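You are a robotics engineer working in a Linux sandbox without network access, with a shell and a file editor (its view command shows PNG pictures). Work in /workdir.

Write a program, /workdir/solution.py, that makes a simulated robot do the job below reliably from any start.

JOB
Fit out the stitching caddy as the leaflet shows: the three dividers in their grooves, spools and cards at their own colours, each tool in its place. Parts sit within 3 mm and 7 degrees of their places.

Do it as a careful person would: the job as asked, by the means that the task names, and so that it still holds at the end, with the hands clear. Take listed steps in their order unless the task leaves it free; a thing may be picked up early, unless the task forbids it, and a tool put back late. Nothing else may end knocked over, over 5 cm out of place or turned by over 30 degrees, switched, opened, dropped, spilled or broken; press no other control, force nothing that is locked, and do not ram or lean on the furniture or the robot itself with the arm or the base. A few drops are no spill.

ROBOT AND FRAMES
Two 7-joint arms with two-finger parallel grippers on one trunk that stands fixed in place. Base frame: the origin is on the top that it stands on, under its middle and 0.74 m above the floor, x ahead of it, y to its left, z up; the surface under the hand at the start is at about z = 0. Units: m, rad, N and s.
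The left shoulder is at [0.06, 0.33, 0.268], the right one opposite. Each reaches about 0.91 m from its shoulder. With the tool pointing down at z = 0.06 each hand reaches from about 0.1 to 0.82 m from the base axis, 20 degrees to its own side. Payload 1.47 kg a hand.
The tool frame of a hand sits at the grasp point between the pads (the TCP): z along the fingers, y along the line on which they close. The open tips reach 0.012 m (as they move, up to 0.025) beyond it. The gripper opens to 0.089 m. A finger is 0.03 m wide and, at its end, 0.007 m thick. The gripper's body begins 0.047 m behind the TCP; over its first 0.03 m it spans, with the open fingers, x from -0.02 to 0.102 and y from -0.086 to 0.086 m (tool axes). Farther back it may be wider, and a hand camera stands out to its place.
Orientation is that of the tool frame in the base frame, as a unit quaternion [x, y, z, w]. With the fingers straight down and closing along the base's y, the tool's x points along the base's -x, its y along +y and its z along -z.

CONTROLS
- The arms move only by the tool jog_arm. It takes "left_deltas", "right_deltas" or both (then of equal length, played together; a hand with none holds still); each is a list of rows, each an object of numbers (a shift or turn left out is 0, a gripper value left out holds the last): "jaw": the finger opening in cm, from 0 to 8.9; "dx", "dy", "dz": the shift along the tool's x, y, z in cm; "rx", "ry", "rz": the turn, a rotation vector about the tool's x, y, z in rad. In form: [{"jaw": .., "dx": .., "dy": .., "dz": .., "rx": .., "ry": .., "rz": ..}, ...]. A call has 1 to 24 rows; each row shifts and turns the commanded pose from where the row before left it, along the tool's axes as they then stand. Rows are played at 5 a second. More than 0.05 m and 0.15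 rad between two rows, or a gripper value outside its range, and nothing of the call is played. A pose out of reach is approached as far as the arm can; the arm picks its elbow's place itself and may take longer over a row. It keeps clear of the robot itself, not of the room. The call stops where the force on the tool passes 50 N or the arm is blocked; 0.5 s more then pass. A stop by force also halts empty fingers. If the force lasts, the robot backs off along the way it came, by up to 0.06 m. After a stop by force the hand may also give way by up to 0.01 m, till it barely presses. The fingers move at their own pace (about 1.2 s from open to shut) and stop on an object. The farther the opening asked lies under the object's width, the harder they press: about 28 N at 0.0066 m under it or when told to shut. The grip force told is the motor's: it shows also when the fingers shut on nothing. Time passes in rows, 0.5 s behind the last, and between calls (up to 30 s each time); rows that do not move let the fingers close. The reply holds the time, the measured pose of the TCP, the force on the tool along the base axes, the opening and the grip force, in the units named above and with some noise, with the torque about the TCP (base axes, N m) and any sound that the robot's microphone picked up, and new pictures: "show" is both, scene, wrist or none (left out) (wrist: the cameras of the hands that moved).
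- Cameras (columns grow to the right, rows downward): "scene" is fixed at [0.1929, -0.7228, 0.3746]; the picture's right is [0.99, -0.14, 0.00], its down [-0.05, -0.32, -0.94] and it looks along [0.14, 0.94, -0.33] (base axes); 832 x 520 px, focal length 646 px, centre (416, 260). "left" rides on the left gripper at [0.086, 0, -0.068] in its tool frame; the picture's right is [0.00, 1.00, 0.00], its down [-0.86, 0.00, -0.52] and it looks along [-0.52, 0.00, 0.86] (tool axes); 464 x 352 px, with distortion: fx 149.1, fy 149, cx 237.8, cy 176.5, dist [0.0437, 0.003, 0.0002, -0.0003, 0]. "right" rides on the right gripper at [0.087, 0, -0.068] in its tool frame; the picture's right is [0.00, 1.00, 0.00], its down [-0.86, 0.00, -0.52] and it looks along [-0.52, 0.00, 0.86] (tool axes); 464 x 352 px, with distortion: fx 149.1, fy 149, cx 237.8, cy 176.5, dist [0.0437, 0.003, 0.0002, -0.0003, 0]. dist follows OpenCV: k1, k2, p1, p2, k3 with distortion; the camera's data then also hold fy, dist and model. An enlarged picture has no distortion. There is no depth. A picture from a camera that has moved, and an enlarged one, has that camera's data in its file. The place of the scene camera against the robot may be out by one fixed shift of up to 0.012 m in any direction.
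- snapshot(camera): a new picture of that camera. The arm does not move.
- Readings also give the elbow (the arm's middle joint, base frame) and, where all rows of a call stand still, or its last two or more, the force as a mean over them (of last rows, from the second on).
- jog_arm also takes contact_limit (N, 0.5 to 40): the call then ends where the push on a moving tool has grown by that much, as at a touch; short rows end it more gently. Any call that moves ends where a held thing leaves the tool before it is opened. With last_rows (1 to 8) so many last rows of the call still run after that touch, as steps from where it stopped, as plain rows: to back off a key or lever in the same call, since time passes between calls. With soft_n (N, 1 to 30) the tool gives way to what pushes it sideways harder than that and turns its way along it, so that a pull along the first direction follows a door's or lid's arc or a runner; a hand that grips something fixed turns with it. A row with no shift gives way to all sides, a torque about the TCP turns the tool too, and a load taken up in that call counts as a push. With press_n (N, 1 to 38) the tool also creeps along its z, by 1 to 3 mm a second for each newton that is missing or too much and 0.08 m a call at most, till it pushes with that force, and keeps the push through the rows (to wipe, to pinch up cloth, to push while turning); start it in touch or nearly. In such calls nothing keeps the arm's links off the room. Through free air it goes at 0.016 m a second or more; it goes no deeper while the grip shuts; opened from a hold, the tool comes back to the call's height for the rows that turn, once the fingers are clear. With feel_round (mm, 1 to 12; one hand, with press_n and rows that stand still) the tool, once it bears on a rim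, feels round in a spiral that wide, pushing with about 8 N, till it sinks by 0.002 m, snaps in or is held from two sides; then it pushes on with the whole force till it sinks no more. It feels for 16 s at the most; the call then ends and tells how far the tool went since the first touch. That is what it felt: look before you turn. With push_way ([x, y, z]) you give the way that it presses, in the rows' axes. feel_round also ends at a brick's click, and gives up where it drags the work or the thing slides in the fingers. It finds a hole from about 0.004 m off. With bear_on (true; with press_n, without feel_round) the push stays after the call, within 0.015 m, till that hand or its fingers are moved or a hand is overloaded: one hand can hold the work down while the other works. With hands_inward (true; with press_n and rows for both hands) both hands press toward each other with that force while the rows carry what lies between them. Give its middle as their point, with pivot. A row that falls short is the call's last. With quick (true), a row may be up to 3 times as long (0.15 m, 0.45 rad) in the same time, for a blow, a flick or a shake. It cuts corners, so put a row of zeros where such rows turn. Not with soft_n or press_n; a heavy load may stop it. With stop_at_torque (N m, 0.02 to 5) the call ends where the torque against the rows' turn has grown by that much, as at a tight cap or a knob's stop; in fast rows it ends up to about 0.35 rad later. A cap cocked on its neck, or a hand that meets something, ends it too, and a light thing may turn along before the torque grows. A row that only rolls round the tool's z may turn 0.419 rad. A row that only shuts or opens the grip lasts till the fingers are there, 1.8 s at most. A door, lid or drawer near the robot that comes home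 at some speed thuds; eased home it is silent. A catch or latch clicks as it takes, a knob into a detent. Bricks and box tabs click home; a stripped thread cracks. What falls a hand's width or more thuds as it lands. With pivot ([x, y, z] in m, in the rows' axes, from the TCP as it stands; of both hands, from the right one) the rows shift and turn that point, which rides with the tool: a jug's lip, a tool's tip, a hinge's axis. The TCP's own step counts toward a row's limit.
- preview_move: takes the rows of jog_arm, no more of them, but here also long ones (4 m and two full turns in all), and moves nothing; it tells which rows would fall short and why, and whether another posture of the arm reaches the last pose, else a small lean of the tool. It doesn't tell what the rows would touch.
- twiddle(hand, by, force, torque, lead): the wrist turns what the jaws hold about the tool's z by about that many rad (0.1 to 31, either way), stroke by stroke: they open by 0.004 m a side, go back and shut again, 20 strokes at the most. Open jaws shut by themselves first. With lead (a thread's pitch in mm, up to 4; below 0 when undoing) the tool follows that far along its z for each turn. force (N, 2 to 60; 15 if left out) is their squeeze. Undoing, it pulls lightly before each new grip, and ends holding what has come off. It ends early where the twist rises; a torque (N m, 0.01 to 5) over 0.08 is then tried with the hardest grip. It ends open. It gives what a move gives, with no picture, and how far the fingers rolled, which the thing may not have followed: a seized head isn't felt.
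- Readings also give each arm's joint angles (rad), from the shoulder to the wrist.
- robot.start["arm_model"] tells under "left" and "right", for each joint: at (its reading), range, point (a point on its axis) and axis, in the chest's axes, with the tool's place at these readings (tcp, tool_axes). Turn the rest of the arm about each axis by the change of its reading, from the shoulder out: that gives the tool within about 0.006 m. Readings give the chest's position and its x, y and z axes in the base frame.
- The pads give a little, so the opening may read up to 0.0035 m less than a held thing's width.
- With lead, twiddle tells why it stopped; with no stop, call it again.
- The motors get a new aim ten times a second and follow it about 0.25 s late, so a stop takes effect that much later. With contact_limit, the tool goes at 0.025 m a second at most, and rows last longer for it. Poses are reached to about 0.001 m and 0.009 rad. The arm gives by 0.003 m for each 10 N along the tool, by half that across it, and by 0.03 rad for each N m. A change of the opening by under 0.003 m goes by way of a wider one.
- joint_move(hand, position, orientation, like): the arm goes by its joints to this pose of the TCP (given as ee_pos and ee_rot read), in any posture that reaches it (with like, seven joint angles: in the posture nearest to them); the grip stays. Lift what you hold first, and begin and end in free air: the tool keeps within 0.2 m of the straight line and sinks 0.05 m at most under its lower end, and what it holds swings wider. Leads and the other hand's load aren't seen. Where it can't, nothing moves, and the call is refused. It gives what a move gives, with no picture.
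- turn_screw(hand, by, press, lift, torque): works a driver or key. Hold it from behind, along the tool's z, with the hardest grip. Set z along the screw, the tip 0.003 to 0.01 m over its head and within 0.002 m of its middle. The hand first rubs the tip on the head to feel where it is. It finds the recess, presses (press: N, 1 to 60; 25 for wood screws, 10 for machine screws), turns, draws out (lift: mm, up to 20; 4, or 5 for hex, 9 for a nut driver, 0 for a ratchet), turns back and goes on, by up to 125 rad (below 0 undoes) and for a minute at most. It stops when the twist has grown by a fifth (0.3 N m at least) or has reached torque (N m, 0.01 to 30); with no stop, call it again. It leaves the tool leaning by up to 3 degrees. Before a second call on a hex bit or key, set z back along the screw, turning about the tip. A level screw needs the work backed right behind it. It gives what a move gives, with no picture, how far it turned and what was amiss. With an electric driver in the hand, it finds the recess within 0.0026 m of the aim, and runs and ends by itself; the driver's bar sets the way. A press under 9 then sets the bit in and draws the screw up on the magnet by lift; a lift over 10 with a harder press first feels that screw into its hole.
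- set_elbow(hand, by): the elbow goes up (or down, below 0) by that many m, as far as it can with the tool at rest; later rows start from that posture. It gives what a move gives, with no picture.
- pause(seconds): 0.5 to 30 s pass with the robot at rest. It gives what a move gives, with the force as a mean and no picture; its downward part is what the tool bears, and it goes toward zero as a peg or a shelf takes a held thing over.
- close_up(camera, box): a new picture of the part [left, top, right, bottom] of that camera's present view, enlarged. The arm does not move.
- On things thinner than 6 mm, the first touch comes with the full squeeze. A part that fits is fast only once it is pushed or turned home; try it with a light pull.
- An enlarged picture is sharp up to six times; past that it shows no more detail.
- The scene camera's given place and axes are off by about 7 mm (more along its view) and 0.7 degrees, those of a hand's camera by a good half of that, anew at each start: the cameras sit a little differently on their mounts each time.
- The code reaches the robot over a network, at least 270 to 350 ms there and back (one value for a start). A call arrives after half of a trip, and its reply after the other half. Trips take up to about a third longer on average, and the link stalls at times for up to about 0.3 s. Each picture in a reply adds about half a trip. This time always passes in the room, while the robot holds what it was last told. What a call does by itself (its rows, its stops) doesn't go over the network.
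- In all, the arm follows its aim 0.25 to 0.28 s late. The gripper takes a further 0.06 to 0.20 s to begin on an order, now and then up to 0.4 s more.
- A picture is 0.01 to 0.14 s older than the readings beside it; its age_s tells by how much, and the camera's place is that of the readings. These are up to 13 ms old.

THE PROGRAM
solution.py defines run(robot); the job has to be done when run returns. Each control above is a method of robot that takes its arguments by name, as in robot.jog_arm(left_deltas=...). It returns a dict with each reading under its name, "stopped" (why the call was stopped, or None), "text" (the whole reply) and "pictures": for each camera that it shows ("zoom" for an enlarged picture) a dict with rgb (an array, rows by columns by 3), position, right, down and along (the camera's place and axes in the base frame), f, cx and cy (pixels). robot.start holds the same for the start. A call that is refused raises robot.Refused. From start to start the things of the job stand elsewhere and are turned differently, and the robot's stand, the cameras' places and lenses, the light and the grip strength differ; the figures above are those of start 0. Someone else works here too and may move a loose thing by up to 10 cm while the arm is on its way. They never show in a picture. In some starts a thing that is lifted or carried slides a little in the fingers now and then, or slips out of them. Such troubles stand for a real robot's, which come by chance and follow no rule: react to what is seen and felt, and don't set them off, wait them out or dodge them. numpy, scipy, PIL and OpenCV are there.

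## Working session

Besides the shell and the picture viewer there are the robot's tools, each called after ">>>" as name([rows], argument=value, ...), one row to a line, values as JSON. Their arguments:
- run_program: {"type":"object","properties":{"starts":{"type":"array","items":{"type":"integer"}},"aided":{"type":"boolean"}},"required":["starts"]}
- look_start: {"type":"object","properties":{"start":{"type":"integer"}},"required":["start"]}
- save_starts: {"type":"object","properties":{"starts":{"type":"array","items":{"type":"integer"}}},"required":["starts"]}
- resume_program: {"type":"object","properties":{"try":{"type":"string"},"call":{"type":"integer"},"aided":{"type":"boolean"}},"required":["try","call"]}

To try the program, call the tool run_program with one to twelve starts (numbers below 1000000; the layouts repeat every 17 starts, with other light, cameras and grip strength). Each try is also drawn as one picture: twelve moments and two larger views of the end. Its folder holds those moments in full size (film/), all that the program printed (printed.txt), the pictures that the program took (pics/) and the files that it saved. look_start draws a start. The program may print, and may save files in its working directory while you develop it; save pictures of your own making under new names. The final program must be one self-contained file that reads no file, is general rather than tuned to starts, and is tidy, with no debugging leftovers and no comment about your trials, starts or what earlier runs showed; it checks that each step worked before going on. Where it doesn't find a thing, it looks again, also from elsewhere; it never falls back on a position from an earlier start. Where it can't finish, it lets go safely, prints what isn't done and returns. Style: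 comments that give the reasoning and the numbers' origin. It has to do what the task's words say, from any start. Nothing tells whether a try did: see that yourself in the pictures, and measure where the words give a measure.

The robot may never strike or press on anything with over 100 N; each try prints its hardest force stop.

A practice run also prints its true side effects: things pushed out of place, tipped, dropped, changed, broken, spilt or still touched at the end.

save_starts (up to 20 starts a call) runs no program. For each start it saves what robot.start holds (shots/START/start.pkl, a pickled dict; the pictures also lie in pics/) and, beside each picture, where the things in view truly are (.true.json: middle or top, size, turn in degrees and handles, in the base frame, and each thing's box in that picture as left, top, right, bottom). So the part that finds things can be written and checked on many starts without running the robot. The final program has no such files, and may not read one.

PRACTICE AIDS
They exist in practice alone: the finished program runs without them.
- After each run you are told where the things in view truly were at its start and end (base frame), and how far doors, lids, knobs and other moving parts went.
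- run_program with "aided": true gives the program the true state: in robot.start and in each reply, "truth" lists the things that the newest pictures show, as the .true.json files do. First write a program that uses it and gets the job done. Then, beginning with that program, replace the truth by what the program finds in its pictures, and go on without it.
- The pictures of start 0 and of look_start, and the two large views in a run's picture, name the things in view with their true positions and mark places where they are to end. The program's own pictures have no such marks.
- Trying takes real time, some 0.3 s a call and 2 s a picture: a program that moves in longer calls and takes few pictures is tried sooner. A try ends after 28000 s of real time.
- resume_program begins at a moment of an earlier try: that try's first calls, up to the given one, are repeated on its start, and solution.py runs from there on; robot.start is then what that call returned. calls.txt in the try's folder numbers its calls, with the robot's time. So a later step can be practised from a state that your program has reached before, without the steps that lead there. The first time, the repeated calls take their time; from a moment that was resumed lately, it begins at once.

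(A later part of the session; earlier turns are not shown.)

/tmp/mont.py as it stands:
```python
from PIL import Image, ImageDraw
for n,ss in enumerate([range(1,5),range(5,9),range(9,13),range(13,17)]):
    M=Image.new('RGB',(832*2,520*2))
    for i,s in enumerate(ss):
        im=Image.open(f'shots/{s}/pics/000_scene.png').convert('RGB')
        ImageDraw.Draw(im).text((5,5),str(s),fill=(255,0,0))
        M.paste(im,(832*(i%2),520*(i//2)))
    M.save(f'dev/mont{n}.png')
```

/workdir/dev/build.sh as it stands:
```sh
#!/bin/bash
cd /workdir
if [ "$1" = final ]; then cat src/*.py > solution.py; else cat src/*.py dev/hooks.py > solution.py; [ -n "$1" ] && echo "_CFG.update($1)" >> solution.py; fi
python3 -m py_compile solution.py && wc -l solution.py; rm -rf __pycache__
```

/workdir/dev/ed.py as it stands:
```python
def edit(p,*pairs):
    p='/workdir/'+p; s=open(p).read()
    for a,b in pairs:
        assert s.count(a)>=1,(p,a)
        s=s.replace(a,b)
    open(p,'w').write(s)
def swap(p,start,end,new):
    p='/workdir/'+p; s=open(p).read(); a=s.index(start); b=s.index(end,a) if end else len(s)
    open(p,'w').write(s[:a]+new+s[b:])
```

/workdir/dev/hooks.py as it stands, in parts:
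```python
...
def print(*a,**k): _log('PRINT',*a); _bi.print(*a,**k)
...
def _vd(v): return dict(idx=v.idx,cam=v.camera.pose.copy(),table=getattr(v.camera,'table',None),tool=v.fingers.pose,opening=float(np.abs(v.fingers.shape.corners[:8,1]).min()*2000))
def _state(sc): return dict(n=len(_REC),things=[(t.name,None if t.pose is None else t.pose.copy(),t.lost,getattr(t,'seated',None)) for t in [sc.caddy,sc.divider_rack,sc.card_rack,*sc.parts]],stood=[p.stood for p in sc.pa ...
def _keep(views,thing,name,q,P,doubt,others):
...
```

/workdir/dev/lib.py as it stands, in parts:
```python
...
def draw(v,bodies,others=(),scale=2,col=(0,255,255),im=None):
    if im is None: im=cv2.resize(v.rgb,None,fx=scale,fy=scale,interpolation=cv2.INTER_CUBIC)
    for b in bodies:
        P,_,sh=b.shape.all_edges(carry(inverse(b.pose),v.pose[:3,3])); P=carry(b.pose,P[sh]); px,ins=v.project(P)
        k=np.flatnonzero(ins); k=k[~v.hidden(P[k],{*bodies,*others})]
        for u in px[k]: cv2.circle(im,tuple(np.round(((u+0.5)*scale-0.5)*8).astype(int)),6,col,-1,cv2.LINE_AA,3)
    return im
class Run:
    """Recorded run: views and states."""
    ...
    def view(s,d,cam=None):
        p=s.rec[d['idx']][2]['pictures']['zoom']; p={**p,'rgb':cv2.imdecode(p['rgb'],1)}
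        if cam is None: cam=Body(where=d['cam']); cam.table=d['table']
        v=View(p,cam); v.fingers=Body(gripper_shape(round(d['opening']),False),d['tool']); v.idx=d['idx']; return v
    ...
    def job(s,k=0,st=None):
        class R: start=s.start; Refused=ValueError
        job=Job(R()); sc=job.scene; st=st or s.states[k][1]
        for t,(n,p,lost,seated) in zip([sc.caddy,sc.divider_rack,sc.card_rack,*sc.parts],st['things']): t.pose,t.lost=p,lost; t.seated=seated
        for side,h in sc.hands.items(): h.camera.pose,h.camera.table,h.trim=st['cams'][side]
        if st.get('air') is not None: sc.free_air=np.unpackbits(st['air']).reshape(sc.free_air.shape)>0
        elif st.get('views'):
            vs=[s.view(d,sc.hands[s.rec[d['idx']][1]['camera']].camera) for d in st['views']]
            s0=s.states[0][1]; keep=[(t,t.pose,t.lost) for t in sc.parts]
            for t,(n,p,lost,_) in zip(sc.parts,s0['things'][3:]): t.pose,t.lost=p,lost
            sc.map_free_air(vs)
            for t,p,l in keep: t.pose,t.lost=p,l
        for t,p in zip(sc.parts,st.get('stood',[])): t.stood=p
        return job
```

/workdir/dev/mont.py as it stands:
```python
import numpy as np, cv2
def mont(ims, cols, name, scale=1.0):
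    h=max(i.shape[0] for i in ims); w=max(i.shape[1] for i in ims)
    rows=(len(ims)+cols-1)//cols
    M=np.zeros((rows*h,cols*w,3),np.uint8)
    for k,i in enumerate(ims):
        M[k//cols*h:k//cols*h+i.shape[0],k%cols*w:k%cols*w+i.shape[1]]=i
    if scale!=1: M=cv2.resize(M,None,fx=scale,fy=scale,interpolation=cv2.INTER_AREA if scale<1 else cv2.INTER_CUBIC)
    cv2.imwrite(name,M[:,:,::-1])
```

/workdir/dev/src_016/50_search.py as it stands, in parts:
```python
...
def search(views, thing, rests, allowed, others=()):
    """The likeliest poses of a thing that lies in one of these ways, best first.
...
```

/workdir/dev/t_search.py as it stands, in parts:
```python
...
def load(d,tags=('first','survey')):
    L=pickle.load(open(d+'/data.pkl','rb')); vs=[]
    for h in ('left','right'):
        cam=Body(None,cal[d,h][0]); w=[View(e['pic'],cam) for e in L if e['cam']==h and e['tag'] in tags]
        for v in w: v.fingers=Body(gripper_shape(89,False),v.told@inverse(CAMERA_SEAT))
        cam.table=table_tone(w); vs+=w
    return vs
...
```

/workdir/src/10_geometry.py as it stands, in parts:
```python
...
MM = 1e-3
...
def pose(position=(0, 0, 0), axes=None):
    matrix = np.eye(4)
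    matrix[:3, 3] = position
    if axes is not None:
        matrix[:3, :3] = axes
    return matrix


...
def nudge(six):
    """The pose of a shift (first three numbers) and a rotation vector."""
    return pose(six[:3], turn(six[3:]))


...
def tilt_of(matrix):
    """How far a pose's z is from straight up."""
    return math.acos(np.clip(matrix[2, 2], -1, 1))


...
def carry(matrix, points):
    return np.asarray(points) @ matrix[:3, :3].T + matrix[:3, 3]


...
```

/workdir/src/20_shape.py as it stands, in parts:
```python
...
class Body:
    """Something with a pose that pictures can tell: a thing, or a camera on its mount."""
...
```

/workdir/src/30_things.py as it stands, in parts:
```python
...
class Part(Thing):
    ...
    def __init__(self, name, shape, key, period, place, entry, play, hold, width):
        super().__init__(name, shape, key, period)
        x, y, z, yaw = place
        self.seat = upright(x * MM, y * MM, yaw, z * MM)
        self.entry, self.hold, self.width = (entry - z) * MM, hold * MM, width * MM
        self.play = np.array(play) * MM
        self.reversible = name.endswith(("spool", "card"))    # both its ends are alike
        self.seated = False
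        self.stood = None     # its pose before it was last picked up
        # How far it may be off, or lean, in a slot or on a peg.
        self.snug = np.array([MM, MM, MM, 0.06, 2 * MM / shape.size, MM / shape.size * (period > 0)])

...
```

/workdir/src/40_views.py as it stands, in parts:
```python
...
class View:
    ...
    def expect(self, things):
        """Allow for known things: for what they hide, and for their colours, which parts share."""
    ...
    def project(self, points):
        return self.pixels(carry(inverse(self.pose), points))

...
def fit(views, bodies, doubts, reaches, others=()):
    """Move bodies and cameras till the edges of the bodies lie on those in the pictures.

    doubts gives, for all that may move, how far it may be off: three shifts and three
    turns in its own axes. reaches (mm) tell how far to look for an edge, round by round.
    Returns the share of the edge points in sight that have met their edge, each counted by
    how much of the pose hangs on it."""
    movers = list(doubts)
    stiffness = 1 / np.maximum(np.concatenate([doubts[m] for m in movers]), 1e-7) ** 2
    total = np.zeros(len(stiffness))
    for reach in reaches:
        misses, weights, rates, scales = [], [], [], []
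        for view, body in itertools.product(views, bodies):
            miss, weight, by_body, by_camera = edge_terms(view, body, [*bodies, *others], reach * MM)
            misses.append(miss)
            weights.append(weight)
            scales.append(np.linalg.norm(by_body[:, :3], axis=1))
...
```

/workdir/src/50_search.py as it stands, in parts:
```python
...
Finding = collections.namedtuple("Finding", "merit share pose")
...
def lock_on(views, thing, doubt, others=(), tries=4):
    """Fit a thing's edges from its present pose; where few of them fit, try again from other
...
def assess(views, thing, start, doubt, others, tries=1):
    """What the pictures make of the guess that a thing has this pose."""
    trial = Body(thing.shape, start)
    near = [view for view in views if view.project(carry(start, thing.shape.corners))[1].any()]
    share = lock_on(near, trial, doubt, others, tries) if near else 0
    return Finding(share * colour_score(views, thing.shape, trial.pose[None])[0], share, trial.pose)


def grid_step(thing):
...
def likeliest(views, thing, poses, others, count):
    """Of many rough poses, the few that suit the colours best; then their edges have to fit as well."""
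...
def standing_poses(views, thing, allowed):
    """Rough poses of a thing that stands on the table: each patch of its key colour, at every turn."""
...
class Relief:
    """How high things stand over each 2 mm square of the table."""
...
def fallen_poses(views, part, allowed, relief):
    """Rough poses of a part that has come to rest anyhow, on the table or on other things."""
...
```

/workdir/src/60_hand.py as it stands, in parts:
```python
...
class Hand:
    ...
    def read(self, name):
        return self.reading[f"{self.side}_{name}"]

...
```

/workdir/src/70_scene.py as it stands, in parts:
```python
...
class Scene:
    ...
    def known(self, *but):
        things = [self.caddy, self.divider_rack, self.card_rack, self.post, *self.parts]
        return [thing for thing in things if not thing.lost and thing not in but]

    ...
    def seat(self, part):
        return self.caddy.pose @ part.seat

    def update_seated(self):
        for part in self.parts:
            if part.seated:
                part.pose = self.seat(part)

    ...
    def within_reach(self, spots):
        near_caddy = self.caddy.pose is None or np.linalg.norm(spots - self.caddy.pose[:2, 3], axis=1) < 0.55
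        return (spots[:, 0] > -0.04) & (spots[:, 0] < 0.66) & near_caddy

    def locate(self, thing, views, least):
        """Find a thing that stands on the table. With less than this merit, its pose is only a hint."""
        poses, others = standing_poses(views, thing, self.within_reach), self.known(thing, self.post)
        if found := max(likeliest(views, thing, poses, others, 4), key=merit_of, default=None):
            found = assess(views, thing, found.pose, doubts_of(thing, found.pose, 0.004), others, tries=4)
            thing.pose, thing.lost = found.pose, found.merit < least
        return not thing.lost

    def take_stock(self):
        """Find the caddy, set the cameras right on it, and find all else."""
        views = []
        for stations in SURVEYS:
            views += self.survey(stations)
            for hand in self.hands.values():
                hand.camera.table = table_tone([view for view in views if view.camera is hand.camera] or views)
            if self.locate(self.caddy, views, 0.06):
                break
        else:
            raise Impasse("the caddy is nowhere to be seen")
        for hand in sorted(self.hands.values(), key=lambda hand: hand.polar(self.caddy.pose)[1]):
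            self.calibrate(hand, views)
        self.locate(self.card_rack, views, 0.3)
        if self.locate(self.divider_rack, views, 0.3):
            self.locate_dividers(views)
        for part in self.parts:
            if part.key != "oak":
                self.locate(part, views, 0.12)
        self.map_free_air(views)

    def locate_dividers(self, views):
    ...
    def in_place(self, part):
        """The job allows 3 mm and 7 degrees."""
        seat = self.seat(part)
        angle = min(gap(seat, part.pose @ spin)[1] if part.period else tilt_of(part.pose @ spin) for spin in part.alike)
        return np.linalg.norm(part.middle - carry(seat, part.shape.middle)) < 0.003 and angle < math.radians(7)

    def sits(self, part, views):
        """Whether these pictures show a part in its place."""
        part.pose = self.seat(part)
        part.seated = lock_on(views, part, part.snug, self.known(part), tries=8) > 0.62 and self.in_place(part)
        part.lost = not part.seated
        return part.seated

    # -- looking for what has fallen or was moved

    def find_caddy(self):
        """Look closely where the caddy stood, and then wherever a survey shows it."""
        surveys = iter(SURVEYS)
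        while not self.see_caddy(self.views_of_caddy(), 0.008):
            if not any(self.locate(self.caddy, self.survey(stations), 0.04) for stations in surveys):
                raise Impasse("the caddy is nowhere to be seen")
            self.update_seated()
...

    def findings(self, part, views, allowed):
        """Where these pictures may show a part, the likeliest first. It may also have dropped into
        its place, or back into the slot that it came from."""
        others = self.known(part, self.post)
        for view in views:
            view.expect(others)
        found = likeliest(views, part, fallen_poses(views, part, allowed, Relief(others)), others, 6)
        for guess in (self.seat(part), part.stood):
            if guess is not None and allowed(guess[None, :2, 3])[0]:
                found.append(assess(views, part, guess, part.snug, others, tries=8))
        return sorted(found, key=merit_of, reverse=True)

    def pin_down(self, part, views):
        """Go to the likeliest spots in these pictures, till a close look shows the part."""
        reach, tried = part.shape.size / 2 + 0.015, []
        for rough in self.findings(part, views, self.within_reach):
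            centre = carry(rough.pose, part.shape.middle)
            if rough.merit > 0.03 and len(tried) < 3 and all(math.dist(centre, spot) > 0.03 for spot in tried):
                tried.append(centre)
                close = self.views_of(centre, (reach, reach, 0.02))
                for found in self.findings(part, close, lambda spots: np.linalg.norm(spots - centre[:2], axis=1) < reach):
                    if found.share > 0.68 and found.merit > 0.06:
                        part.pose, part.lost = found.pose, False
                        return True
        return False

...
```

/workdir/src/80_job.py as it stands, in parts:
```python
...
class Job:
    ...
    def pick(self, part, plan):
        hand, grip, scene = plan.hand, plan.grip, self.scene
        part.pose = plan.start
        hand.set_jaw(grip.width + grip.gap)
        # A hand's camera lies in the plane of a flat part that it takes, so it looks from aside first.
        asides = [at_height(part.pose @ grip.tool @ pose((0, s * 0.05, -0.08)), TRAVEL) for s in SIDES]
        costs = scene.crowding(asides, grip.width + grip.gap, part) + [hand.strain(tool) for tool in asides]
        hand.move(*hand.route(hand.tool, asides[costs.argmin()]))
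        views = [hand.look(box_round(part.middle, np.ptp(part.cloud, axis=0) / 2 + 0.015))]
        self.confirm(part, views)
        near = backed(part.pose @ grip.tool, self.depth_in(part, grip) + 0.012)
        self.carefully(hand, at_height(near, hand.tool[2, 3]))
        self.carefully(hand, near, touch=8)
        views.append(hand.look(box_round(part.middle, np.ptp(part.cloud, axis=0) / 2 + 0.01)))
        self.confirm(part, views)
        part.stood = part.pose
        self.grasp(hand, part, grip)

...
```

```bash
cd /workdir; cat > dev/t_fall.py <<'EOF'
from lib import *
def truth_of(R,s,kind):
    out={}
    for d in s['views']:
        for t in R.rec[d['idx']][2].get('truth') or []:
            if kind in t['name'] and 'centre' in t: out[tuple(np.round(t['centre'],3))]=t
    return list(out.values())
def setup(R,s):
    job=R.job(st={**s['state'],'views':None,'air':None}); sc=job.scene
    if 'index' in s: part=sc.parts[s['index']]
    else: part=next((p for p in sc.parts if p.name==s['name'] and p.lost),None) or next(p for p in sc.parts if p.name==s['name'] and not p.seated)
    part.lost=True
    views=[R.view(d,sc.hands[R.rec[d['idx']][1]['camera']].camera) for d in s['views']]
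    return job,sc,part,views
if __name__=='__main__':
    name=sys.argv[1]; R=Run(name); S=pickle.load(open(f'runs/{name}/searches.pkl','rb'))
    ks=[int(x) for x in sys.argv[2].split(',')] if len(sys.argv)>2 else None
    seen=collections.Counter(); ims=[]
    for k,s in enumerate(S):
        if ks is not None and k not in ks: continue
        if ks is None:
            if s['n']<70 and 'index' not in s or s['name']=='caddy': continue
            key=(s['name'],len(s['views'])>5,s['n']//500); seen[key]+=1
            if seen[key]>1: continue
        job,sc,part,views=setup(R,s); t=time.time()
        allowed=sc.within_reach
        if len(views)<6:
            c=carry(s['found'][0][2],part.shape.middle) if s['found'] else part.middle; allowed=lambda sp:np.linalg.norm(sp-c[:2],axis=1)<part.shape.size/2+0.015
        r=sc.findings(part,views,allowed); tr=truth_of(R,s,{'spool':'spool','card':'card'}.get(part.name.split()[-1],part.name))
        def show(f):
            m=carry(f.pose,part.shape.middle); t=min(tr,key=lambda t:np.linalg.norm(t['centre']-m),default=None)
            return f"{f.merit:.2f}/{f.share:.2f} {np.round(m*1000).astype(int).tolist()} t{math.degrees(tilt_of(f.pose)):.0f}"+(f" (off {np.linalg.norm(t['centre']-m)*1000:.1f} t{t['tilt']:.0f})" if t else '')
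        print(name,k,s['n'],part.name,len(views),f'{time.time()-t:.0f}s',' | '.join(map(show,r[:3])),flush=True)
        if ks is not None and r:
            b=Body(part.shape,r[0].pose); vs=[v for v in views if v.project(carry(b.pose,part.shape.middle))[1]] or views
            ims+=[draw(v,[b],sc.known(part),1.5) for v in vs[:3]]
    if ims: mont(ims,3,'dev/a.png',0.8)
EOF
(for r in 0 1 12; do python3 dev/t_fall.py 016_start$r; done > /tmp/a.txt 2>&1 & for r in 2 5; do python3 dev/t_fall.py 016_start$r; done > /tmp/b.txt 2>&1; wait); cat /tmp/a.txt /tmp/b.txt | cut -c1-230
```

```text
016_start0 14 143 blue spool 12 16s 0.60/0.96 [309, 257, 20] t0 (off 1.2 t0) | 0.60/0.96 [309, 257, 20] t0 (off 1.2 t0) | 0.14/0.39 [304, 250, 22] t153 (off 8.3 t0)
016_start0 15 154 blue spool 3 4s 0.56/0.81 [309, 257, 20] t0 (off 1.3 t0) | 0.54/0.82 [309, 257, 20] t0 (off 1.3 t0) | 0.04/0.15 [306, 259, 11] t131 (off 9.2 t0)
016_start0 20 276 green spool 12 11s 0.72/0.96 [169, 189, 20] t0 (off 0.5 t0) | 0.14/0.34 [165, 192, 16] t135 (off 5.7 t0) | 0.14/0.34 [165, 190, 17] t134 (off 4.5 t0)
016_start1 14 79 short divider 12 11s 0.11/0.50 [555, -160, 2] t92 (off 164.7 t0) | 0.08/0.40 [427, 147, 16] t173 (off 34.6 t0) | 0.07/0.24 [95, 399, 14] t0 (off 440.3 t0)
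016_start1 15 91 short divider 3 2s 
016_start1 37 583 short divider 12 13s 0.63/0.89 [440, -205, 14] t0 (off 1.5 t0) | 0.60/0.88 [440, -205, 14] t180 (off 1.5 t0) | 0.36/0.56 [440, -174, 14] t0 (off 32.2 t0)
016_start1 38 594 short divider 3 4s 0.59/0.93 [440, -205, 14] t180 (off 1.4 t0) | 0.57/0.92 [440, -205, 14] t0 (off 1.4 t0) | 0.32/0.58 [440, -174, 15] t0 (off 31.6 t0)
016_start12 14 79 short divider 12 12s 0.10/0.32 [101, 396, 11] t172 (off 434.1 t0) | 0.09/0.24 [97, 397, 14] t0 (off 437.5 t0) | 0.08/0.25 [148, 442, 14] t0 (off 433.3 t0)
016_start12 15 90 short divider 3 6s 0.36/0.89 [430, 112, 14] t178 (off 0.9 t0) | 0.33/0.88 [430, 112, 14] t1 (off 0.9 t0) | 0.20/0.51 [428, 131, 14] t5 (off 18.0 t0)
016_start12 37 492 green spool 12 14s 0.66/0.89 [372, 220, 20] t0 (off 1.0 t0) | 0.63/0.90 [372, 220, 20] t0 (off 1.0 t0) | 0.16/0.30 [361, 216, 26] t42 (off 14.7 t0)
016_start12 38 503 green spool 3 4s 0.58/0.79 [373, 220, 20] t0 (off 0.9 t0) | 0.57/0.78 [373, 220, 20] t0 (off 0.9 t0) | 0.55/0.77 [373, 220, 20] t0 (off 0.9 t0)
016_start12 41 581 green spool 12 10s 0.48/0.92 [285, 155, 29] t0 (off 1.5 t0) | 0.46/0.92 [285, 155, 29] t0 (off 1.5 t0) | 0.41/0.79 [285, 154, 29] t3 (off 1.7 t0)
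016_start12 43 723 orange card 12 10s 0.07/0.39 [629, -80, 5] t85 (off 358.7 t0) | 0.07/0.26 [590, -104, 8] t109 (off 324.8 t0) | 0.06/0.24 [596, -79, 1] t107 (off 326.1 t0)
016_start12 44 734 orange card 3 4s 0.02/0.56 [275, 0, 31] t0 (off 0.7 t4)
016_start12 63 1002 orange card 12 12s 0.17/0.55 [606, -9, 2] t121 (off 331.3 t4) | 0.11/0.26 [599, 8, 12] t116 (off 324.1 t4) | 0.07/0.31 [640, -99, 8] t107 (off 372.5 t0)
016_start12 64 1013 orange card 3 4s 0.01/0.57 [275, 0, 31] t0 (off 0.8 t4)
016_start12 99 1510 orange card 16 8s 0.10/0.80 [276, 0, 33] t0 (off 1.7 t4) | 0.09/0.47 [622, -1, 3] t115 (off 347.6 t4) | 0.08/0.40 [584, -195, 4] t87 (off 325.2 t0)
016_start12 100 1521 orange card 3 1s 
016_start12 135 2013 orange card 16 8s 0.12/0.84 [276, 0, 32] t3 (off 0.7 t4) | 0.09/0.45 [273, -16, 19] t99 (off 20.2 t4) | 0.08/0.26 [582, -249, 17] t83 (off 326.7 t0)
016_start12 136 2024 orange card 3 2s 0.06/0.27 [573, -235, 0] t106 (off 316.0 t0) | 0.05/0.30 [573, -259, 15] t100 (off 318.7 t0) | 0.05/0.28 [575, -232, 5] t79 (off 317.8 t0)
016_start12 170 2506 orange card 16 6s 0.12/0.43 [645, -113, 7] t84 (off 380.3 t0) | 0.11/0.54 [642, -123, 8] t83 (off 379.6 t0) | 0.09/0.34 [576, -35, 1] t98 (off 303.7 t0)
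016_start12 171 2517 orange card 3 4s 0.02/0.54 [276, 0, 31] t0 (off 0.6 t4)
016_start12 182 2687 purple card 12 12s 0.08/0.30 [263, -166, 11] t101 (off 15.3 t0) | 0.08/0.42 [256, -161, 12] t77 (off 11.8 t0) | 0.06/0.32 [256, -155, 15] t106 (off 9.0 t0)
016_start12 183 2698 purple card 3 3s 0.06/0.28 [265, -168, 2] t89 (off 24.4 t0) | 0.04/0.20 [251, -153, 10] t77 (off 15.0 t0) | 0.03/0.12 [258, -160, 11] t86 (off 12.2 t0)
016_start12 184 2782 thimble 12 9s 0.33/0.85 [420, -280, 11] t0 (off 0.4 t0) | 0.19/0.49 [117, -317, 7] t86 (off 305.3 t0) | 0.18/0.56 [420, -282, 4] t171 (off 7.6 t0)
016_start12 185 2793 thimble 3 2s 0.21/0.74 [420, -280, 11] t0 (off 0.5 t0) | 0.05/0.19 [419, -280, 10] t76 (off 1.7 t0) | 0.04/0.15 [421, -280, 13] t85 (off 2.4 t0)
016_start2 14 109 short divider 12 13s 0.13/0.45 [548, -181, 14] t0 (off 174.6 t0) | 0.08/0.39 [573, -222, 14] t0 (off 221.9 t0) | 0.08/0.35 [564, -227, 0] t85 (off 219.6 t0)
016_start2 15 120 short divider 3 4s 0.24/0.80 [430, -54, 14] t179 (off 1.2 t0) | 0.20/0.68 [429, -56, -2] t10 (off 16.0 t0) | 0.17/0.85 [433, -58, 5] t93 (off 10.7 t0)
016_start2 18 197 blue spool 12 5s 0.36/0.87 [257, 85, 28] t0 (off 1.9 t0)
016_start2 19 208 blue spool 3 2s 0.39/0.83 [257, 85, 28] t0 (off 1.9 t0)
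016_start2 39 508 blue spool 3 3s 0.04/0.19 [378, -444, 6] t107 (off 545.0 t0) | 0.03/0.16 [387, -434, 13] t93 (off 537.6 t0) | 0.03/0.19 [381, -437, 15] t94 (off 539.2 t0)
016_start2 41 542 blue spool 16 11s 0.33/0.82 [256, 85, 28] t0 (off 1.5 t0) | 0.28/0.65 [251, 87, 28] t15 (off 4.9 t0) | 0.28/0.65 [251, 87, 30] t18 (off 5.6 t0)
016_start2 72 1012 blue spool 16 8s 0.17/0.83 [256, 85, 28] t1 (off 1.9 t0) | 0.17/0.83 [256, 85, 28] t2 (off 2.1 t0) | 0.07/0.44 [250, 94, 26] t31 (off 9.4 t0)
016_start2 73 1023 blue spool 3 2s 0.39/0.82 [257, 85, 28] t0 (off 1.9 t0)
016_start2 88 1277 green spool 12 11s 0.46/0.91 [260, 121, 28] t1 (off 1.7 t0) | 0.45/0.89 [260, 121, 28] t0 (off 1.7 t0) | 0.45/0.89 [260, 121, 28] t0 (off 1.7 t0)
016_start2 89 1288 green spool 3 5s 0.44/0.77 [260, 121, 28] t0 (off 1.5 t0) | 0.44/0.78 [260, 121, 28] t0 (off 1.5 t0) | 0.42/0.76 [260, 121, 28] t0 (off 1.6 t0)
016_start2 90 1393 orange card 12 12s 0.12/0.42 [323, -197, 4] t82 (off 21.8 t0) | 0.12/0.36 [335, -205, 7] t100 (off 16.1 t0) | 0.10/0.36 [329, -203, 17] t109 (off 6.6 t0)
016_start2 91 1404 orange card 3 3s 0.03/0.24 [254, -195, 26] t83 (off 10.3 t0) | 0.02/0.22 [255, -197, 25] t25 (off 7.8 t0) | 0.01/0.22 [258, -196, 27] t78 (off 8.0 t0)
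016_start2 93 1503 pink card 12 12s 0.14/0.31 [252, -199, 8] t60 (off 17.2 t0) | 0.10/0.29 [264, -209, 18] t109 (off 9.3 t0) | 0.10/0.28 [262, -210, 18] t117 (off 9.6 t0)
016_start2 94 1514 pink card 3 3s 0.10/0.30 [256, -206, 12] t38 (off 11.8 t0) | 0.04/0.18 [258, -206, 6] t80 (off 17.5 t0) | 0.04/0.15 [263, -209, 16] t99 (off 9.8 t0)
016_start2 97 1698 pincushion 12 10s 0.72/0.96 [295, 305, 24] t0 (off 1.2 t0) | 0.29/0.52 [294, 301, 24] t23 (off 5.2 t0) | 0.28/0.54 [291, 307, 25] t32 (off 4.2 t0)
016_start2 98 1709 pincushion 3 3s 0.76/0.96 [295, 305, 24] t0 (off 1.3 t0) | 0.14/0.27 [287, 308, 28] t55 (off 9.0 t0) | 0.12/0.25 [295, 296, 30] t59 (off 11.2 t0)
016_start2 103 1833 handle divider 12 15s 0.05/0.15 [88, 448, 4] t88 (off 571.1 t0) | 0.04/0.13 [93, 473, 27] t89 (off 585.6 t0) | 0.03/0.10 [110, 414, 24] t96 (off 530.9 t0)
016_start2 104 1846 handle divider 3 8s 0.15/0.68 [450, 21, -1] t100 (off 46.8 t0) | 0.13/0.59 [450, 59, 1] t101 (off 53.0 t0) | 0.11/0.45 [454, -4, 1] t111 (off 53.9 t0)
016_start5 14 78 short divider 12 10s 0.09/0.28 [39, 691, 14] t0 (off 479.9 t0) | 0.08/0.25 [82, 691, 14] t0 (off 445.7 t0) | 0.07/0.23 [156, 635, 72] t7 (off 357.8 t0)
016_start5 15 89 short divider 3 4s 0.03/0.38 [507, 248, 22] t174 (off 77.5 t0) | 0.02/0.16 [511, 216, 79] t18 (off 108.1 t0) | 0.02/0.23 [508, 246, 14] t0 (off 78.4 t0)
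016_start5 16 215 green spool 12 15s 0.68/0.94 [206, 528, 20] t0 (off 1.4 t0) | 0.67/0.94 [206, 528, 20] t0 (off 1.4 t0) | 0.08/0.24 [192, 530, 23] t136 (off 15.8 t0)
016_start5 17 226 green spool 3 3s 0.47/0.68 [206, 528, 20] t0 (off 1.3 t0) | 0.46/0.67 [206, 528, 20] t0 (off 1.4 t0) | 0.04/0.16 [206, 528, 21] t127 (off 1.2 t0)
016_start5 26 461 red spool 12 11s 0.40/0.84 [294, 437, 29] t1 (off 1.8 t0) | 0.36/0.84 [294, 437, 29] t1 (off 1.7 t0) | 0.28/0.64 [292, 437, 30] t6 (off 3.8 t0)
016_start5 27 472 red spool 3 7s 0.37/0.74 [294, 437, 29] t0 (off 1.4 t0) | 0.36/0.76 [294, 437, 29] t1 (off 1.5 t0) | 0.34/0.69 [294, 437, 29] t0 (off 1.4 t0)
016_start5 28 507 teal card 12 11s 0.06/0.38 [329, 150, 10] t71 (off 14.5 t0) | 0.05/0.30 [324, 141, 7] t89 (off 17.0 t0) | 0.04/0.27 [553, 266, 3] t111 (off 255.4 t0)
016_start5 29 518 teal card 3 3s 0.07/0.44 [323, 136, 1] t81 (off 24.0 t0) | 0.05/0.27 [330, 138, 4] t80 (off 19.9 t0) | 0.03/0.21 [321, 147, 8] t106 (off 17.7 t0)
016_start5 30 640 pink card 12 12s 0.26/0.65 [258, 97, 16] t8 (off 7.4 t0) | 0.16/0.55 [257, 95, 23] t12 (off 3.0 t0) | 0.16/0.42 [257, 97, 23] t73 (off 2.0 t0)
016_start5 31 651 pink card 3 3s 0.34/0.85 [257, 97, 23] t0 (off 1.6 t0) | 0.15/0.44 [260, 97, 16] t7 (off 7.4 t0) | 0.09/0.25 [256, 96, 20] t63 (off 4.3 t0)
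016_start5 32 712 thimble 12 6s 0.28/0.75 [414, 28, 11] t0 (off 1.7 t0) | 0.20/0.59 [416, 28, 4] t179 (off 6.9 t0) | 0.14/0.34 [112, 344, 4] t127 (off 438.5 t0)
016_start5 33 723 thimble 3 2s 0.17/0.61 [414, 28, 11] t0 (off 1.8 t0) | 0.04/0.16 [413, 27, 11] t75 (off 2.8 t0) | 0.03/0.13 [414, 29, 11] t80 (off 1.9 t0)
```

```bash
cd /workdir; python3 dev/t_fall.py 016_start12 44,64 | cut -c1-200; cp dev/a.png dev/b.png; python3 dev/t_fall.py 016_start5 29,33,17 | cut -c1-200
```

```text
016_start12 44 734 orange card 3 4s 0.02/0.56 [275, 0, 31] t0 (off 0.7 t4)
016_start12 64 1013 orange card 3 4s 0.01/0.57 [275, 0, 31] t0 (off 0.8 t4)
016_start5 17 226 green spool 3 3s 0.47/0.68 [206, 528, 20] t0 (off 1.3 t0) | 0.46/0.67 [206, 528, 20] t0 (off 1.4 t0) | 0.04/0.16 [206, 528, 21] t127 (off 1.2 t0)
016_start5 29 518 teal card 3 2s 0.07/0.44 [323, 136, 1] t81 (off 24.0 t0) | 0.05/0.27 [330, 138, 4] t80 (off 19.9 t0) | 0.03/0.21 [321, 147, 8] t106 (off 17.7 t0)
016_start5 33 723 thimble 3 2s 0.17/0.61 [414, 28, 11] t0 (off 1.8 t0) | 0.04/0.16 [413, 27, 11] t75 (off 2.8 t0) | 0.03/0.13 [414, 29, 11] t80 (off 1.9 t0)
```

View /workdir/dev/b.png

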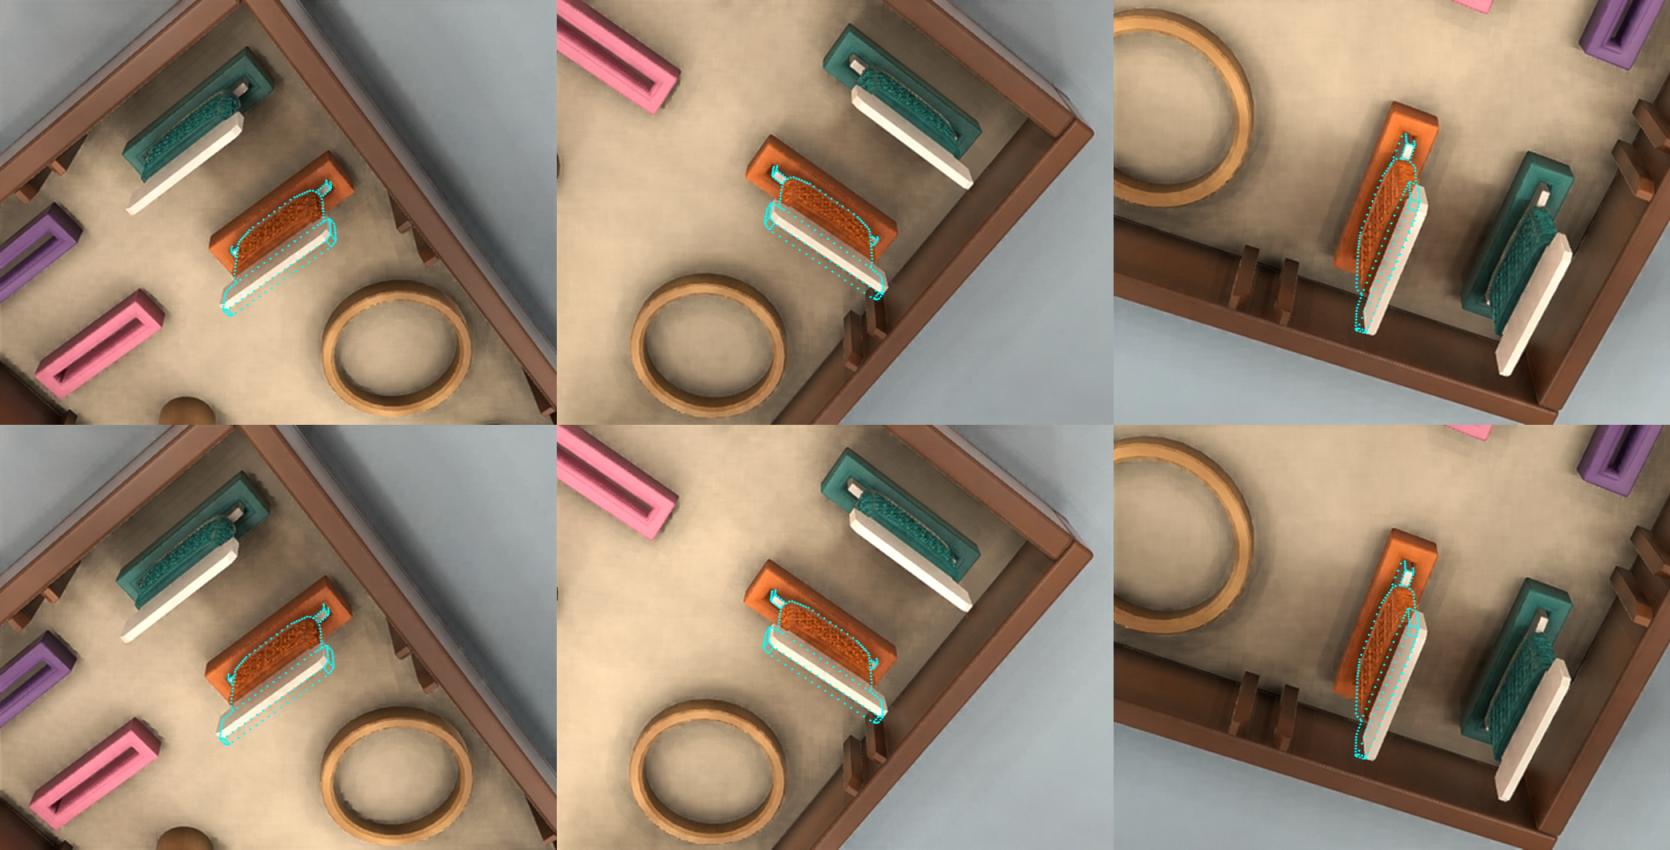

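View /workdir/dev/a.png

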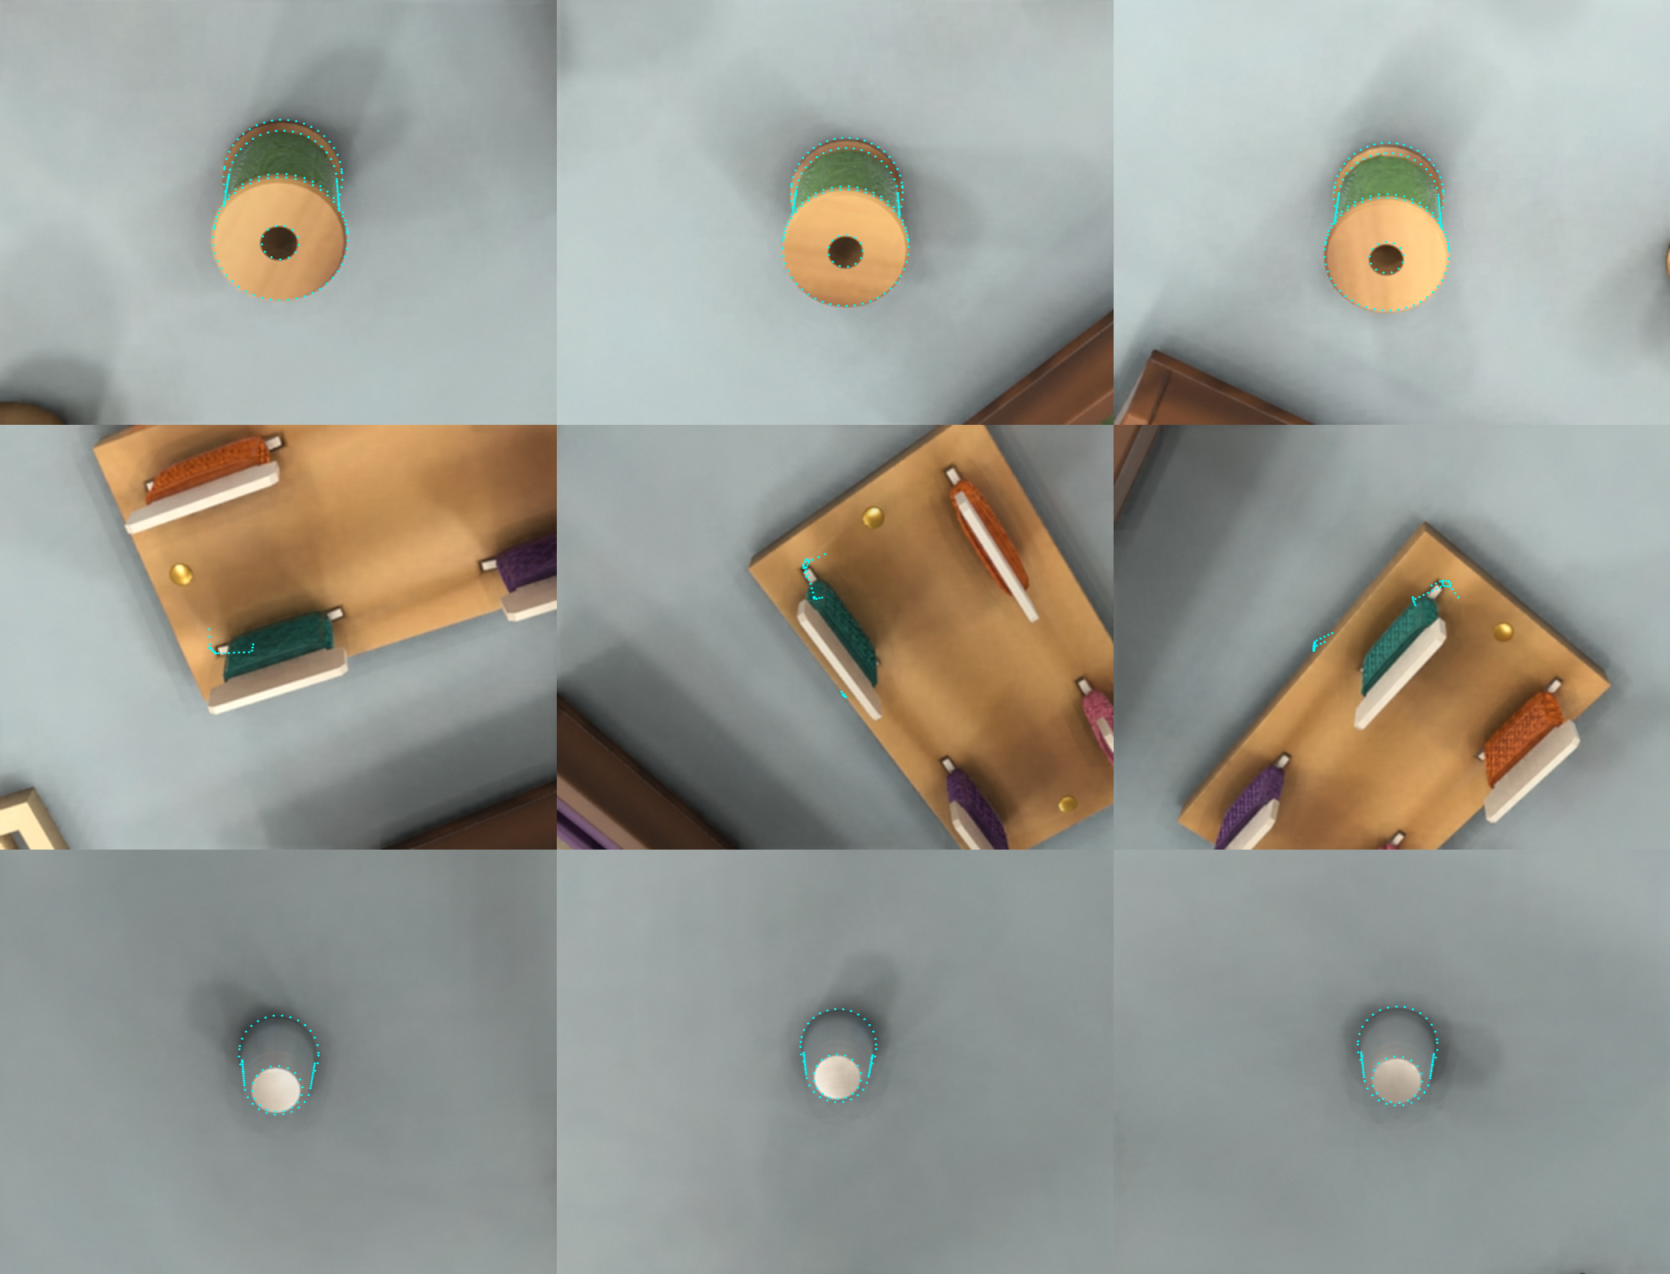

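```bash
cd /workdir/dev; python3 - <<'EOF'
from ed import *
swap('src/70_scene.py',"    def sits(self, part, views):","    # -- looking for what",'''    def in_holder(self, part, views, where):
        """What these pictures make of the guess that a part stands in a slot or on a peg at this pose.
        A card leans by 4 degrees to either side of its slot."""
        leans = (0, -0.07, 0.07) if part.period and part.reversible else (0,)
        return max((assess(views, part, where @ nudge([0, 0, 0, lean, 0, 0]), part.snug, self.known(part), tries=3)
                    for lean in leans), key=lambda found: found.share)

    def sits(self, part, views):
        """Whether these pictures show a part in its place."""
        found = self.in_holder(part, views, self.seat(part))
        part.pose = found.pose
        part.seated = found.share > 0.62 and self.in_place(part)
        part.lost = not part.seated
        return part.seated

''')
edit('src/30_things.py',("self.snug = np.array([MM, MM, MM, 0.06, 2 * MM / shape.size, MM / shape.size * (period > 0)])","self.snug = MM * np.array([1, 1, 1, 2 / shape.size, 2 / shape.size, (period > 0) / shape.size])"),("        # How far it may be off, or lean, in a slot or on a peg.\n","        # How far it may be off in a slot or on a peg.\n"))
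EOF
cd ..; cat > dev/t_sits.py <<'EOF'
from lib import *
# after each seating: the sits test on every seat in view, with the truth
for name in sys.argv[1:]:
    R=Run(name); log=open(f'runs/{name}/log.txt').read().split('\n'); done=collections.Counter()
    for i,l in enumerate(log):
        if ' SITS ' not in l: continue
        nm=l.split('SITS ')[1].split(' True')[0].split(' False')[0]; done[nm]+=1
        if done[nm]>2: continue
        fn=[int(re.search(r'fit#(\d+)',x)[1]) for x in log[max(0,i-8):i] if 'fit#' in x and ' caddy ' in x]
        if not fn: continue
        f=R.fits[fn[-1]-1]; k=max(j for j,(n,s) in enumerate(R.states) if s['n']<=f['views'][-1]['idx'])
        job=R.job(st={**R.states[k][1],'views':None}); sc=job.scene; sc.caddy.pose=f['pose']; sc.caddy.lost=False
        views=[R.view(d) for d in f['views']]; tr=[t for d in f['views'] for t in R.rec[d['idx']][2].get('truth',[]) if 'centre' in t]
        def true(p): 
            m=carry(sc.seat(p),p.shape.middle); c=[t for t in tr if np.linalg.norm(t['centre']-m)<0.005 and 'caddy' not in t['name']]; return c[0] if c else None
        for p in sc.parts:
            p.seated=bool(true(p)); p.lost=not p.seated
        sc.update_seated(); out=[]
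        for p in sc.parts:
            if p.name==nm and (p.seated or 'divider' not in nm) or (not p.seated and views[0].project(carry(sc.seat(p),p.shape.middle))[1]):
                r=sc.in_holder(p,views,sc.seat(p)); p0=p.pose; p.pose=r.pose
                out.append((p.seated,f"{p.name} {r.share:.2f}/{r.merit/max(r.share,.01):.2f}"+(f" t{math.degrees(tilt_of(r.pose)):.0f}={true(p)['tilt']:.0f}{'' if sc.in_place(p) else ' OUT'}" if p.seated else ''),r.share)); p.pose=p0
        print(name[4:],len(views),'IN:',[o[1] for o in out if o[0]],'EMPTY:',[o[1] for o in out if not o[0] and o[2]>0.42],flush=True)
EOF
(python3 dev/t_sits.py 016_start0 016_start1 016_start12 > /tmp/a.txt 2>&1 & python3 dev/t_sits.py 016_start2 016_start5 > /tmp/b.txt 2>&1; wait); cat /tmp/a.txt /tmp/b.txt | tr -d "'" | cut -c1-200
```

```text
start0 1 IN: [short divider 0.91/0.27 t0=0] EMPTY: []
start0 1 IN: [short divider 0.96/0.34 t1=0, short divider 0.78/0.24 t0=0] EMPTY: [teal card 0.43/0.54, orange card 0.52/0.42]
start1 1 IN: [blue spool 0.90/0.32 t0=0] EMPTY: []
start1 1 IN: [green spool 0.91/0.26 t0=0] EMPTY: []
start12 1 IN: [blue spool 0.88/0.21 t0=0] EMPTY: []
start12 1 IN: [yellow spool 0.86/0.37 t0=0] EMPTY: []
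start12 1 IN: [red spool 0.80/0.40 t0=0] EMPTY: []
start12 1 IN: [teal card 0.92/0.24 t0=0] EMPTY: []
start12 1 IN: [orange card 0.88/0.10 t4=4] EMPTY: []
start12 1 IN: [purple card 0.88/0.23 t0=0] EMPTY: []
start12 1 IN: [pink card 0.80/0.20 t0=0] EMPTY: []
start12 1 IN: [thimble 0.81/0.07 t1=0] EMPTY: []
start12 1 IN: [needle case 0.90/0.15 t0=0] EMPTY: []
start12 1 IN: [pincushion 0.97/0.32 t0=0] EMPTY: []
start12 1 IN: [handle divider 0.87/0.15 t0=0] EMPTY: []
start2 1 IN: [short divider 0.78/0.26 t0=0] EMPTY: []
start2 1 IN: [yellow spool 0.78/0.47 t0=0] EMPTY: []
start2 1 IN: [red spool 0.78/0.40 t0=0] EMPTY: []
start2 1 IN: [teal card 0.85/0.14 t0=0] EMPTY: []
start2 1 IN: [orange card 0.96/0.07 t0=0] EMPTY: []
start2 1 IN: [purple card 0.91/0.27 t0=0] EMPTY: []
start2 1 IN: [pink card 0.90/0.25 t0=0] EMPTY: []
start2 1 IN: [thimble 0.87/0.09 t1=0] EMPTY: []
start2 1 IN: [needle case 0.92/0.20 t1=0] EMPTY: []
start5 1 IN: [short divider 0.81/0.18 t0=0] EMPTY: []
start5 1 IN: [blue spool 0.87/0.39 t0=0] EMPTY: []
start5 1 IN: [yellow spool 0.87/0.37 t0=0] EMPTY: []
start5 1 IN: [teal card 0.88/0.24 t4=4] EMPTY: []
start5 1 IN: [orange card 0.84/0.11 t0=0] EMPTY: []
start5 1 IN: [purple card 0.84/0.09 t0=0] EMPTY: []
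start5 1 IN: [pink card 0.82/0.19 t0=0] EMPTY: []
```

```bash
cd /workdir/dev; python3 - <<'EOF'
from ed import *
swap('src/70_scene.py',"    def findings(self","    def pin_down",'''    def findings(self, part, views, allowed):
        """Where these pictures may show a part, the likeliest first."""
        if not views:
            return []
        others = self.known(part, self.post)
        for view in views:
            view.expect(others)
        poses = np.vstack([fallen_poses(views, part, allowed, Relief(others)), standing_poses(views, part, allowed)])
        found = likeliest(views, part, poses, others, 6)
        # It may have dropped into its place, or back into the slot that it came from.
        # Against a holder of its own colour, only its edges show.
        for where in (self.seat(part), part.home):
            if where is not None and allowed(where[None, :2, 3])[0]:
                merit, share, where = self.in_holder(part, views, where)
                found.append(Finding(max(merit, 0.35 * (share - 0.5)), share, where))
        return sorted(found, key=merit_of, reverse=True)

''')
edit('src/70_scene.py',("if found.share > 0.68 and found.merit > 0.06:","if found.merit > 0.06 and found.share + found.merit > 0.75:"),
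("near_caddy = self.caddy.pose is None or np","near_caddy = self.caddy.lost or np"),
("""                self.locate(part, views, 0.12)
""","""                self.locate(part, views, 0.12)
            part.home = part.pose
"""))
edit('src/30_things.py',("self.stood = None     # its pose before it was last picked up","self.home = None      # where it stood at the start"))
edit('src/80_job.py',("        part.stood = part.pose\n",""))
edit('src/40_views.py',("""    movers = list(doubts)
""","""    if not views:
        return 0.0
    movers = list(doubts)
"""))
edit('src/50_search.py',("""    share = lock_on(near, trial, doubt, others, tries) if near else 0
""","""    share = lock_on(near, trial, doubt, others, tries)
    if carry(trial.pose, thing.shape.corners)[:, 2].min() < -0.004:    # sunk into the table
        share = 0.0
"""))
edit('dev/hooks.py',("stood=[p.stood for p in sc.parts]","home=[p.home for p in sc.parts]"))
edit('dev/lib.py',("for t,p in zip(sc.parts,st.get('stood',[])): t.stood=p","for t,p in zip(sc.parts,st.get('home') or [x[1] for x in s.states[0][1]['things'][3:]]): t.home=p"))
EOF
cd ..; python3 dev/names.py | grep -v "unused local"; python3 dev/t_fall.py 016_start5 28,29,30,31 | cut -c1-200;  python3 dev/t_fall.py 016_start12 43,44,182,183 | cut -c1-200; python3 dev/t_fall.py 016_start2 103,104,14,15| cut -c1-200; dev/build.sh
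```

```text
unused []
unused methods []
unknown attributes []
long lines 8
016_start5 28 507 teal card 12 14s 0.24/0.92 [329, 143, 23] t0 (off 1.1 t0) | 0.23/0.91 [329, 143, 23] t0 (off 1.2 t0) | 0.06/0.37 [332, 149, 13] t81 (off 11.6 t0)
016_start5 29 518 teal card 3 4s 0.29/0.88 [329, 143, 23] t0 (off 1.2 t0) | 0.29/0.88 [329, 143, 23] t0 (off 1.1 t0) | 0.10/0.43 [329, 142, 23] t0 (off 1.6 t0)
016_start5 30 640 pink card 12 13s 0.34/0.86 [258, 97, 23] t0 (off 1.5 t0) | 0.34/0.85 [258, 97, 23] t0 (off 1.4 t0) | 0.10/0.39 [256, 97, 30] t78 (off 7.8 t0)
016_start5 31 651 pink card 3 3s 0.35/0.85 [257, 97, 23] t0 (off 1.6 t0) | 0.35/0.85 [257, 97, 23] t0 (off 1.6 t0) | 0.10/0.26 [258, 97, 22] t73 (off 1.8 t0)
016_start12 43 723 orange card 12 10s 0.12/0.84 [275, 0, 31] t4 (off 0.9 t4) | 0.07/0.39 [629, -80, 5] t85 (off 358.7 t0) | 0.07/0.26 [590, -104, 8] t109 (off 324.8 t0)
016_start12 44 734 orange card 3 3s 0.14/0.91 [275, -1, 31] t4 (off 1.0 t4)
016_start12 182 2687 purple card 12 12s 0.39/0.95 [258, -157, 23] t0 (off 0.8 t0) | 0.32/0.94 [258, -157, 23] t0 (off 0.8 t0) | 0.08/0.30 [263, -166, 11] t101 (off 15.3 t0)
016_start12 183 2698 purple card 3 4s 0.42/0.93 [259, -157, 23] t0 (off 0.6 t0) | 0.34/0.93 [259, -157, 23] t0 (off 0.6 t0) | 0.05/0.26 [263, -168, 5] t85 (off 21.5 t0)
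016_start2 14 109 short divider 12 9s 0.21/0.81 [430, -54, 14] t0 (off 1.3 t0) | 0.15/0.45 [429, -36, 14] t0 (off 16.7 t0) | 0.13/0.45 [548, -181, 14] t0 (off 174.6 t0)
016_start2 15 120 short divider 3 4s 0.28/0.83 [430, -54, 14] t0 (off 1.2 t0) | 0.22/0.85 [430, -54, 14] t0 (off 1.2 t0) | 0.18/0.75 [428, -54, 14] t173 (off 2.3 t0)
016_start2 103 1833 handle divider 12 9s 0.19/0.89 [476, 29, 38] t0 (off 1.8 t0) | 0.06/0.19 [113, 391, 38] t0 (off 512.0 t0) | 0.06/0.15 [140, 416, 38] t0 (off 511.3 t0)
016_start2 104 1846 handle divider 3 5s 0.19/0.93 [476, 29, 38] t0 (off 1.2 t0) | 0.17/0.93 [476, 29, 38] t0 (off 1.3 t0) | 0.09/0.50 [475, 55, 38] t0 (off 25.5 t0)
2065 solution.py
```

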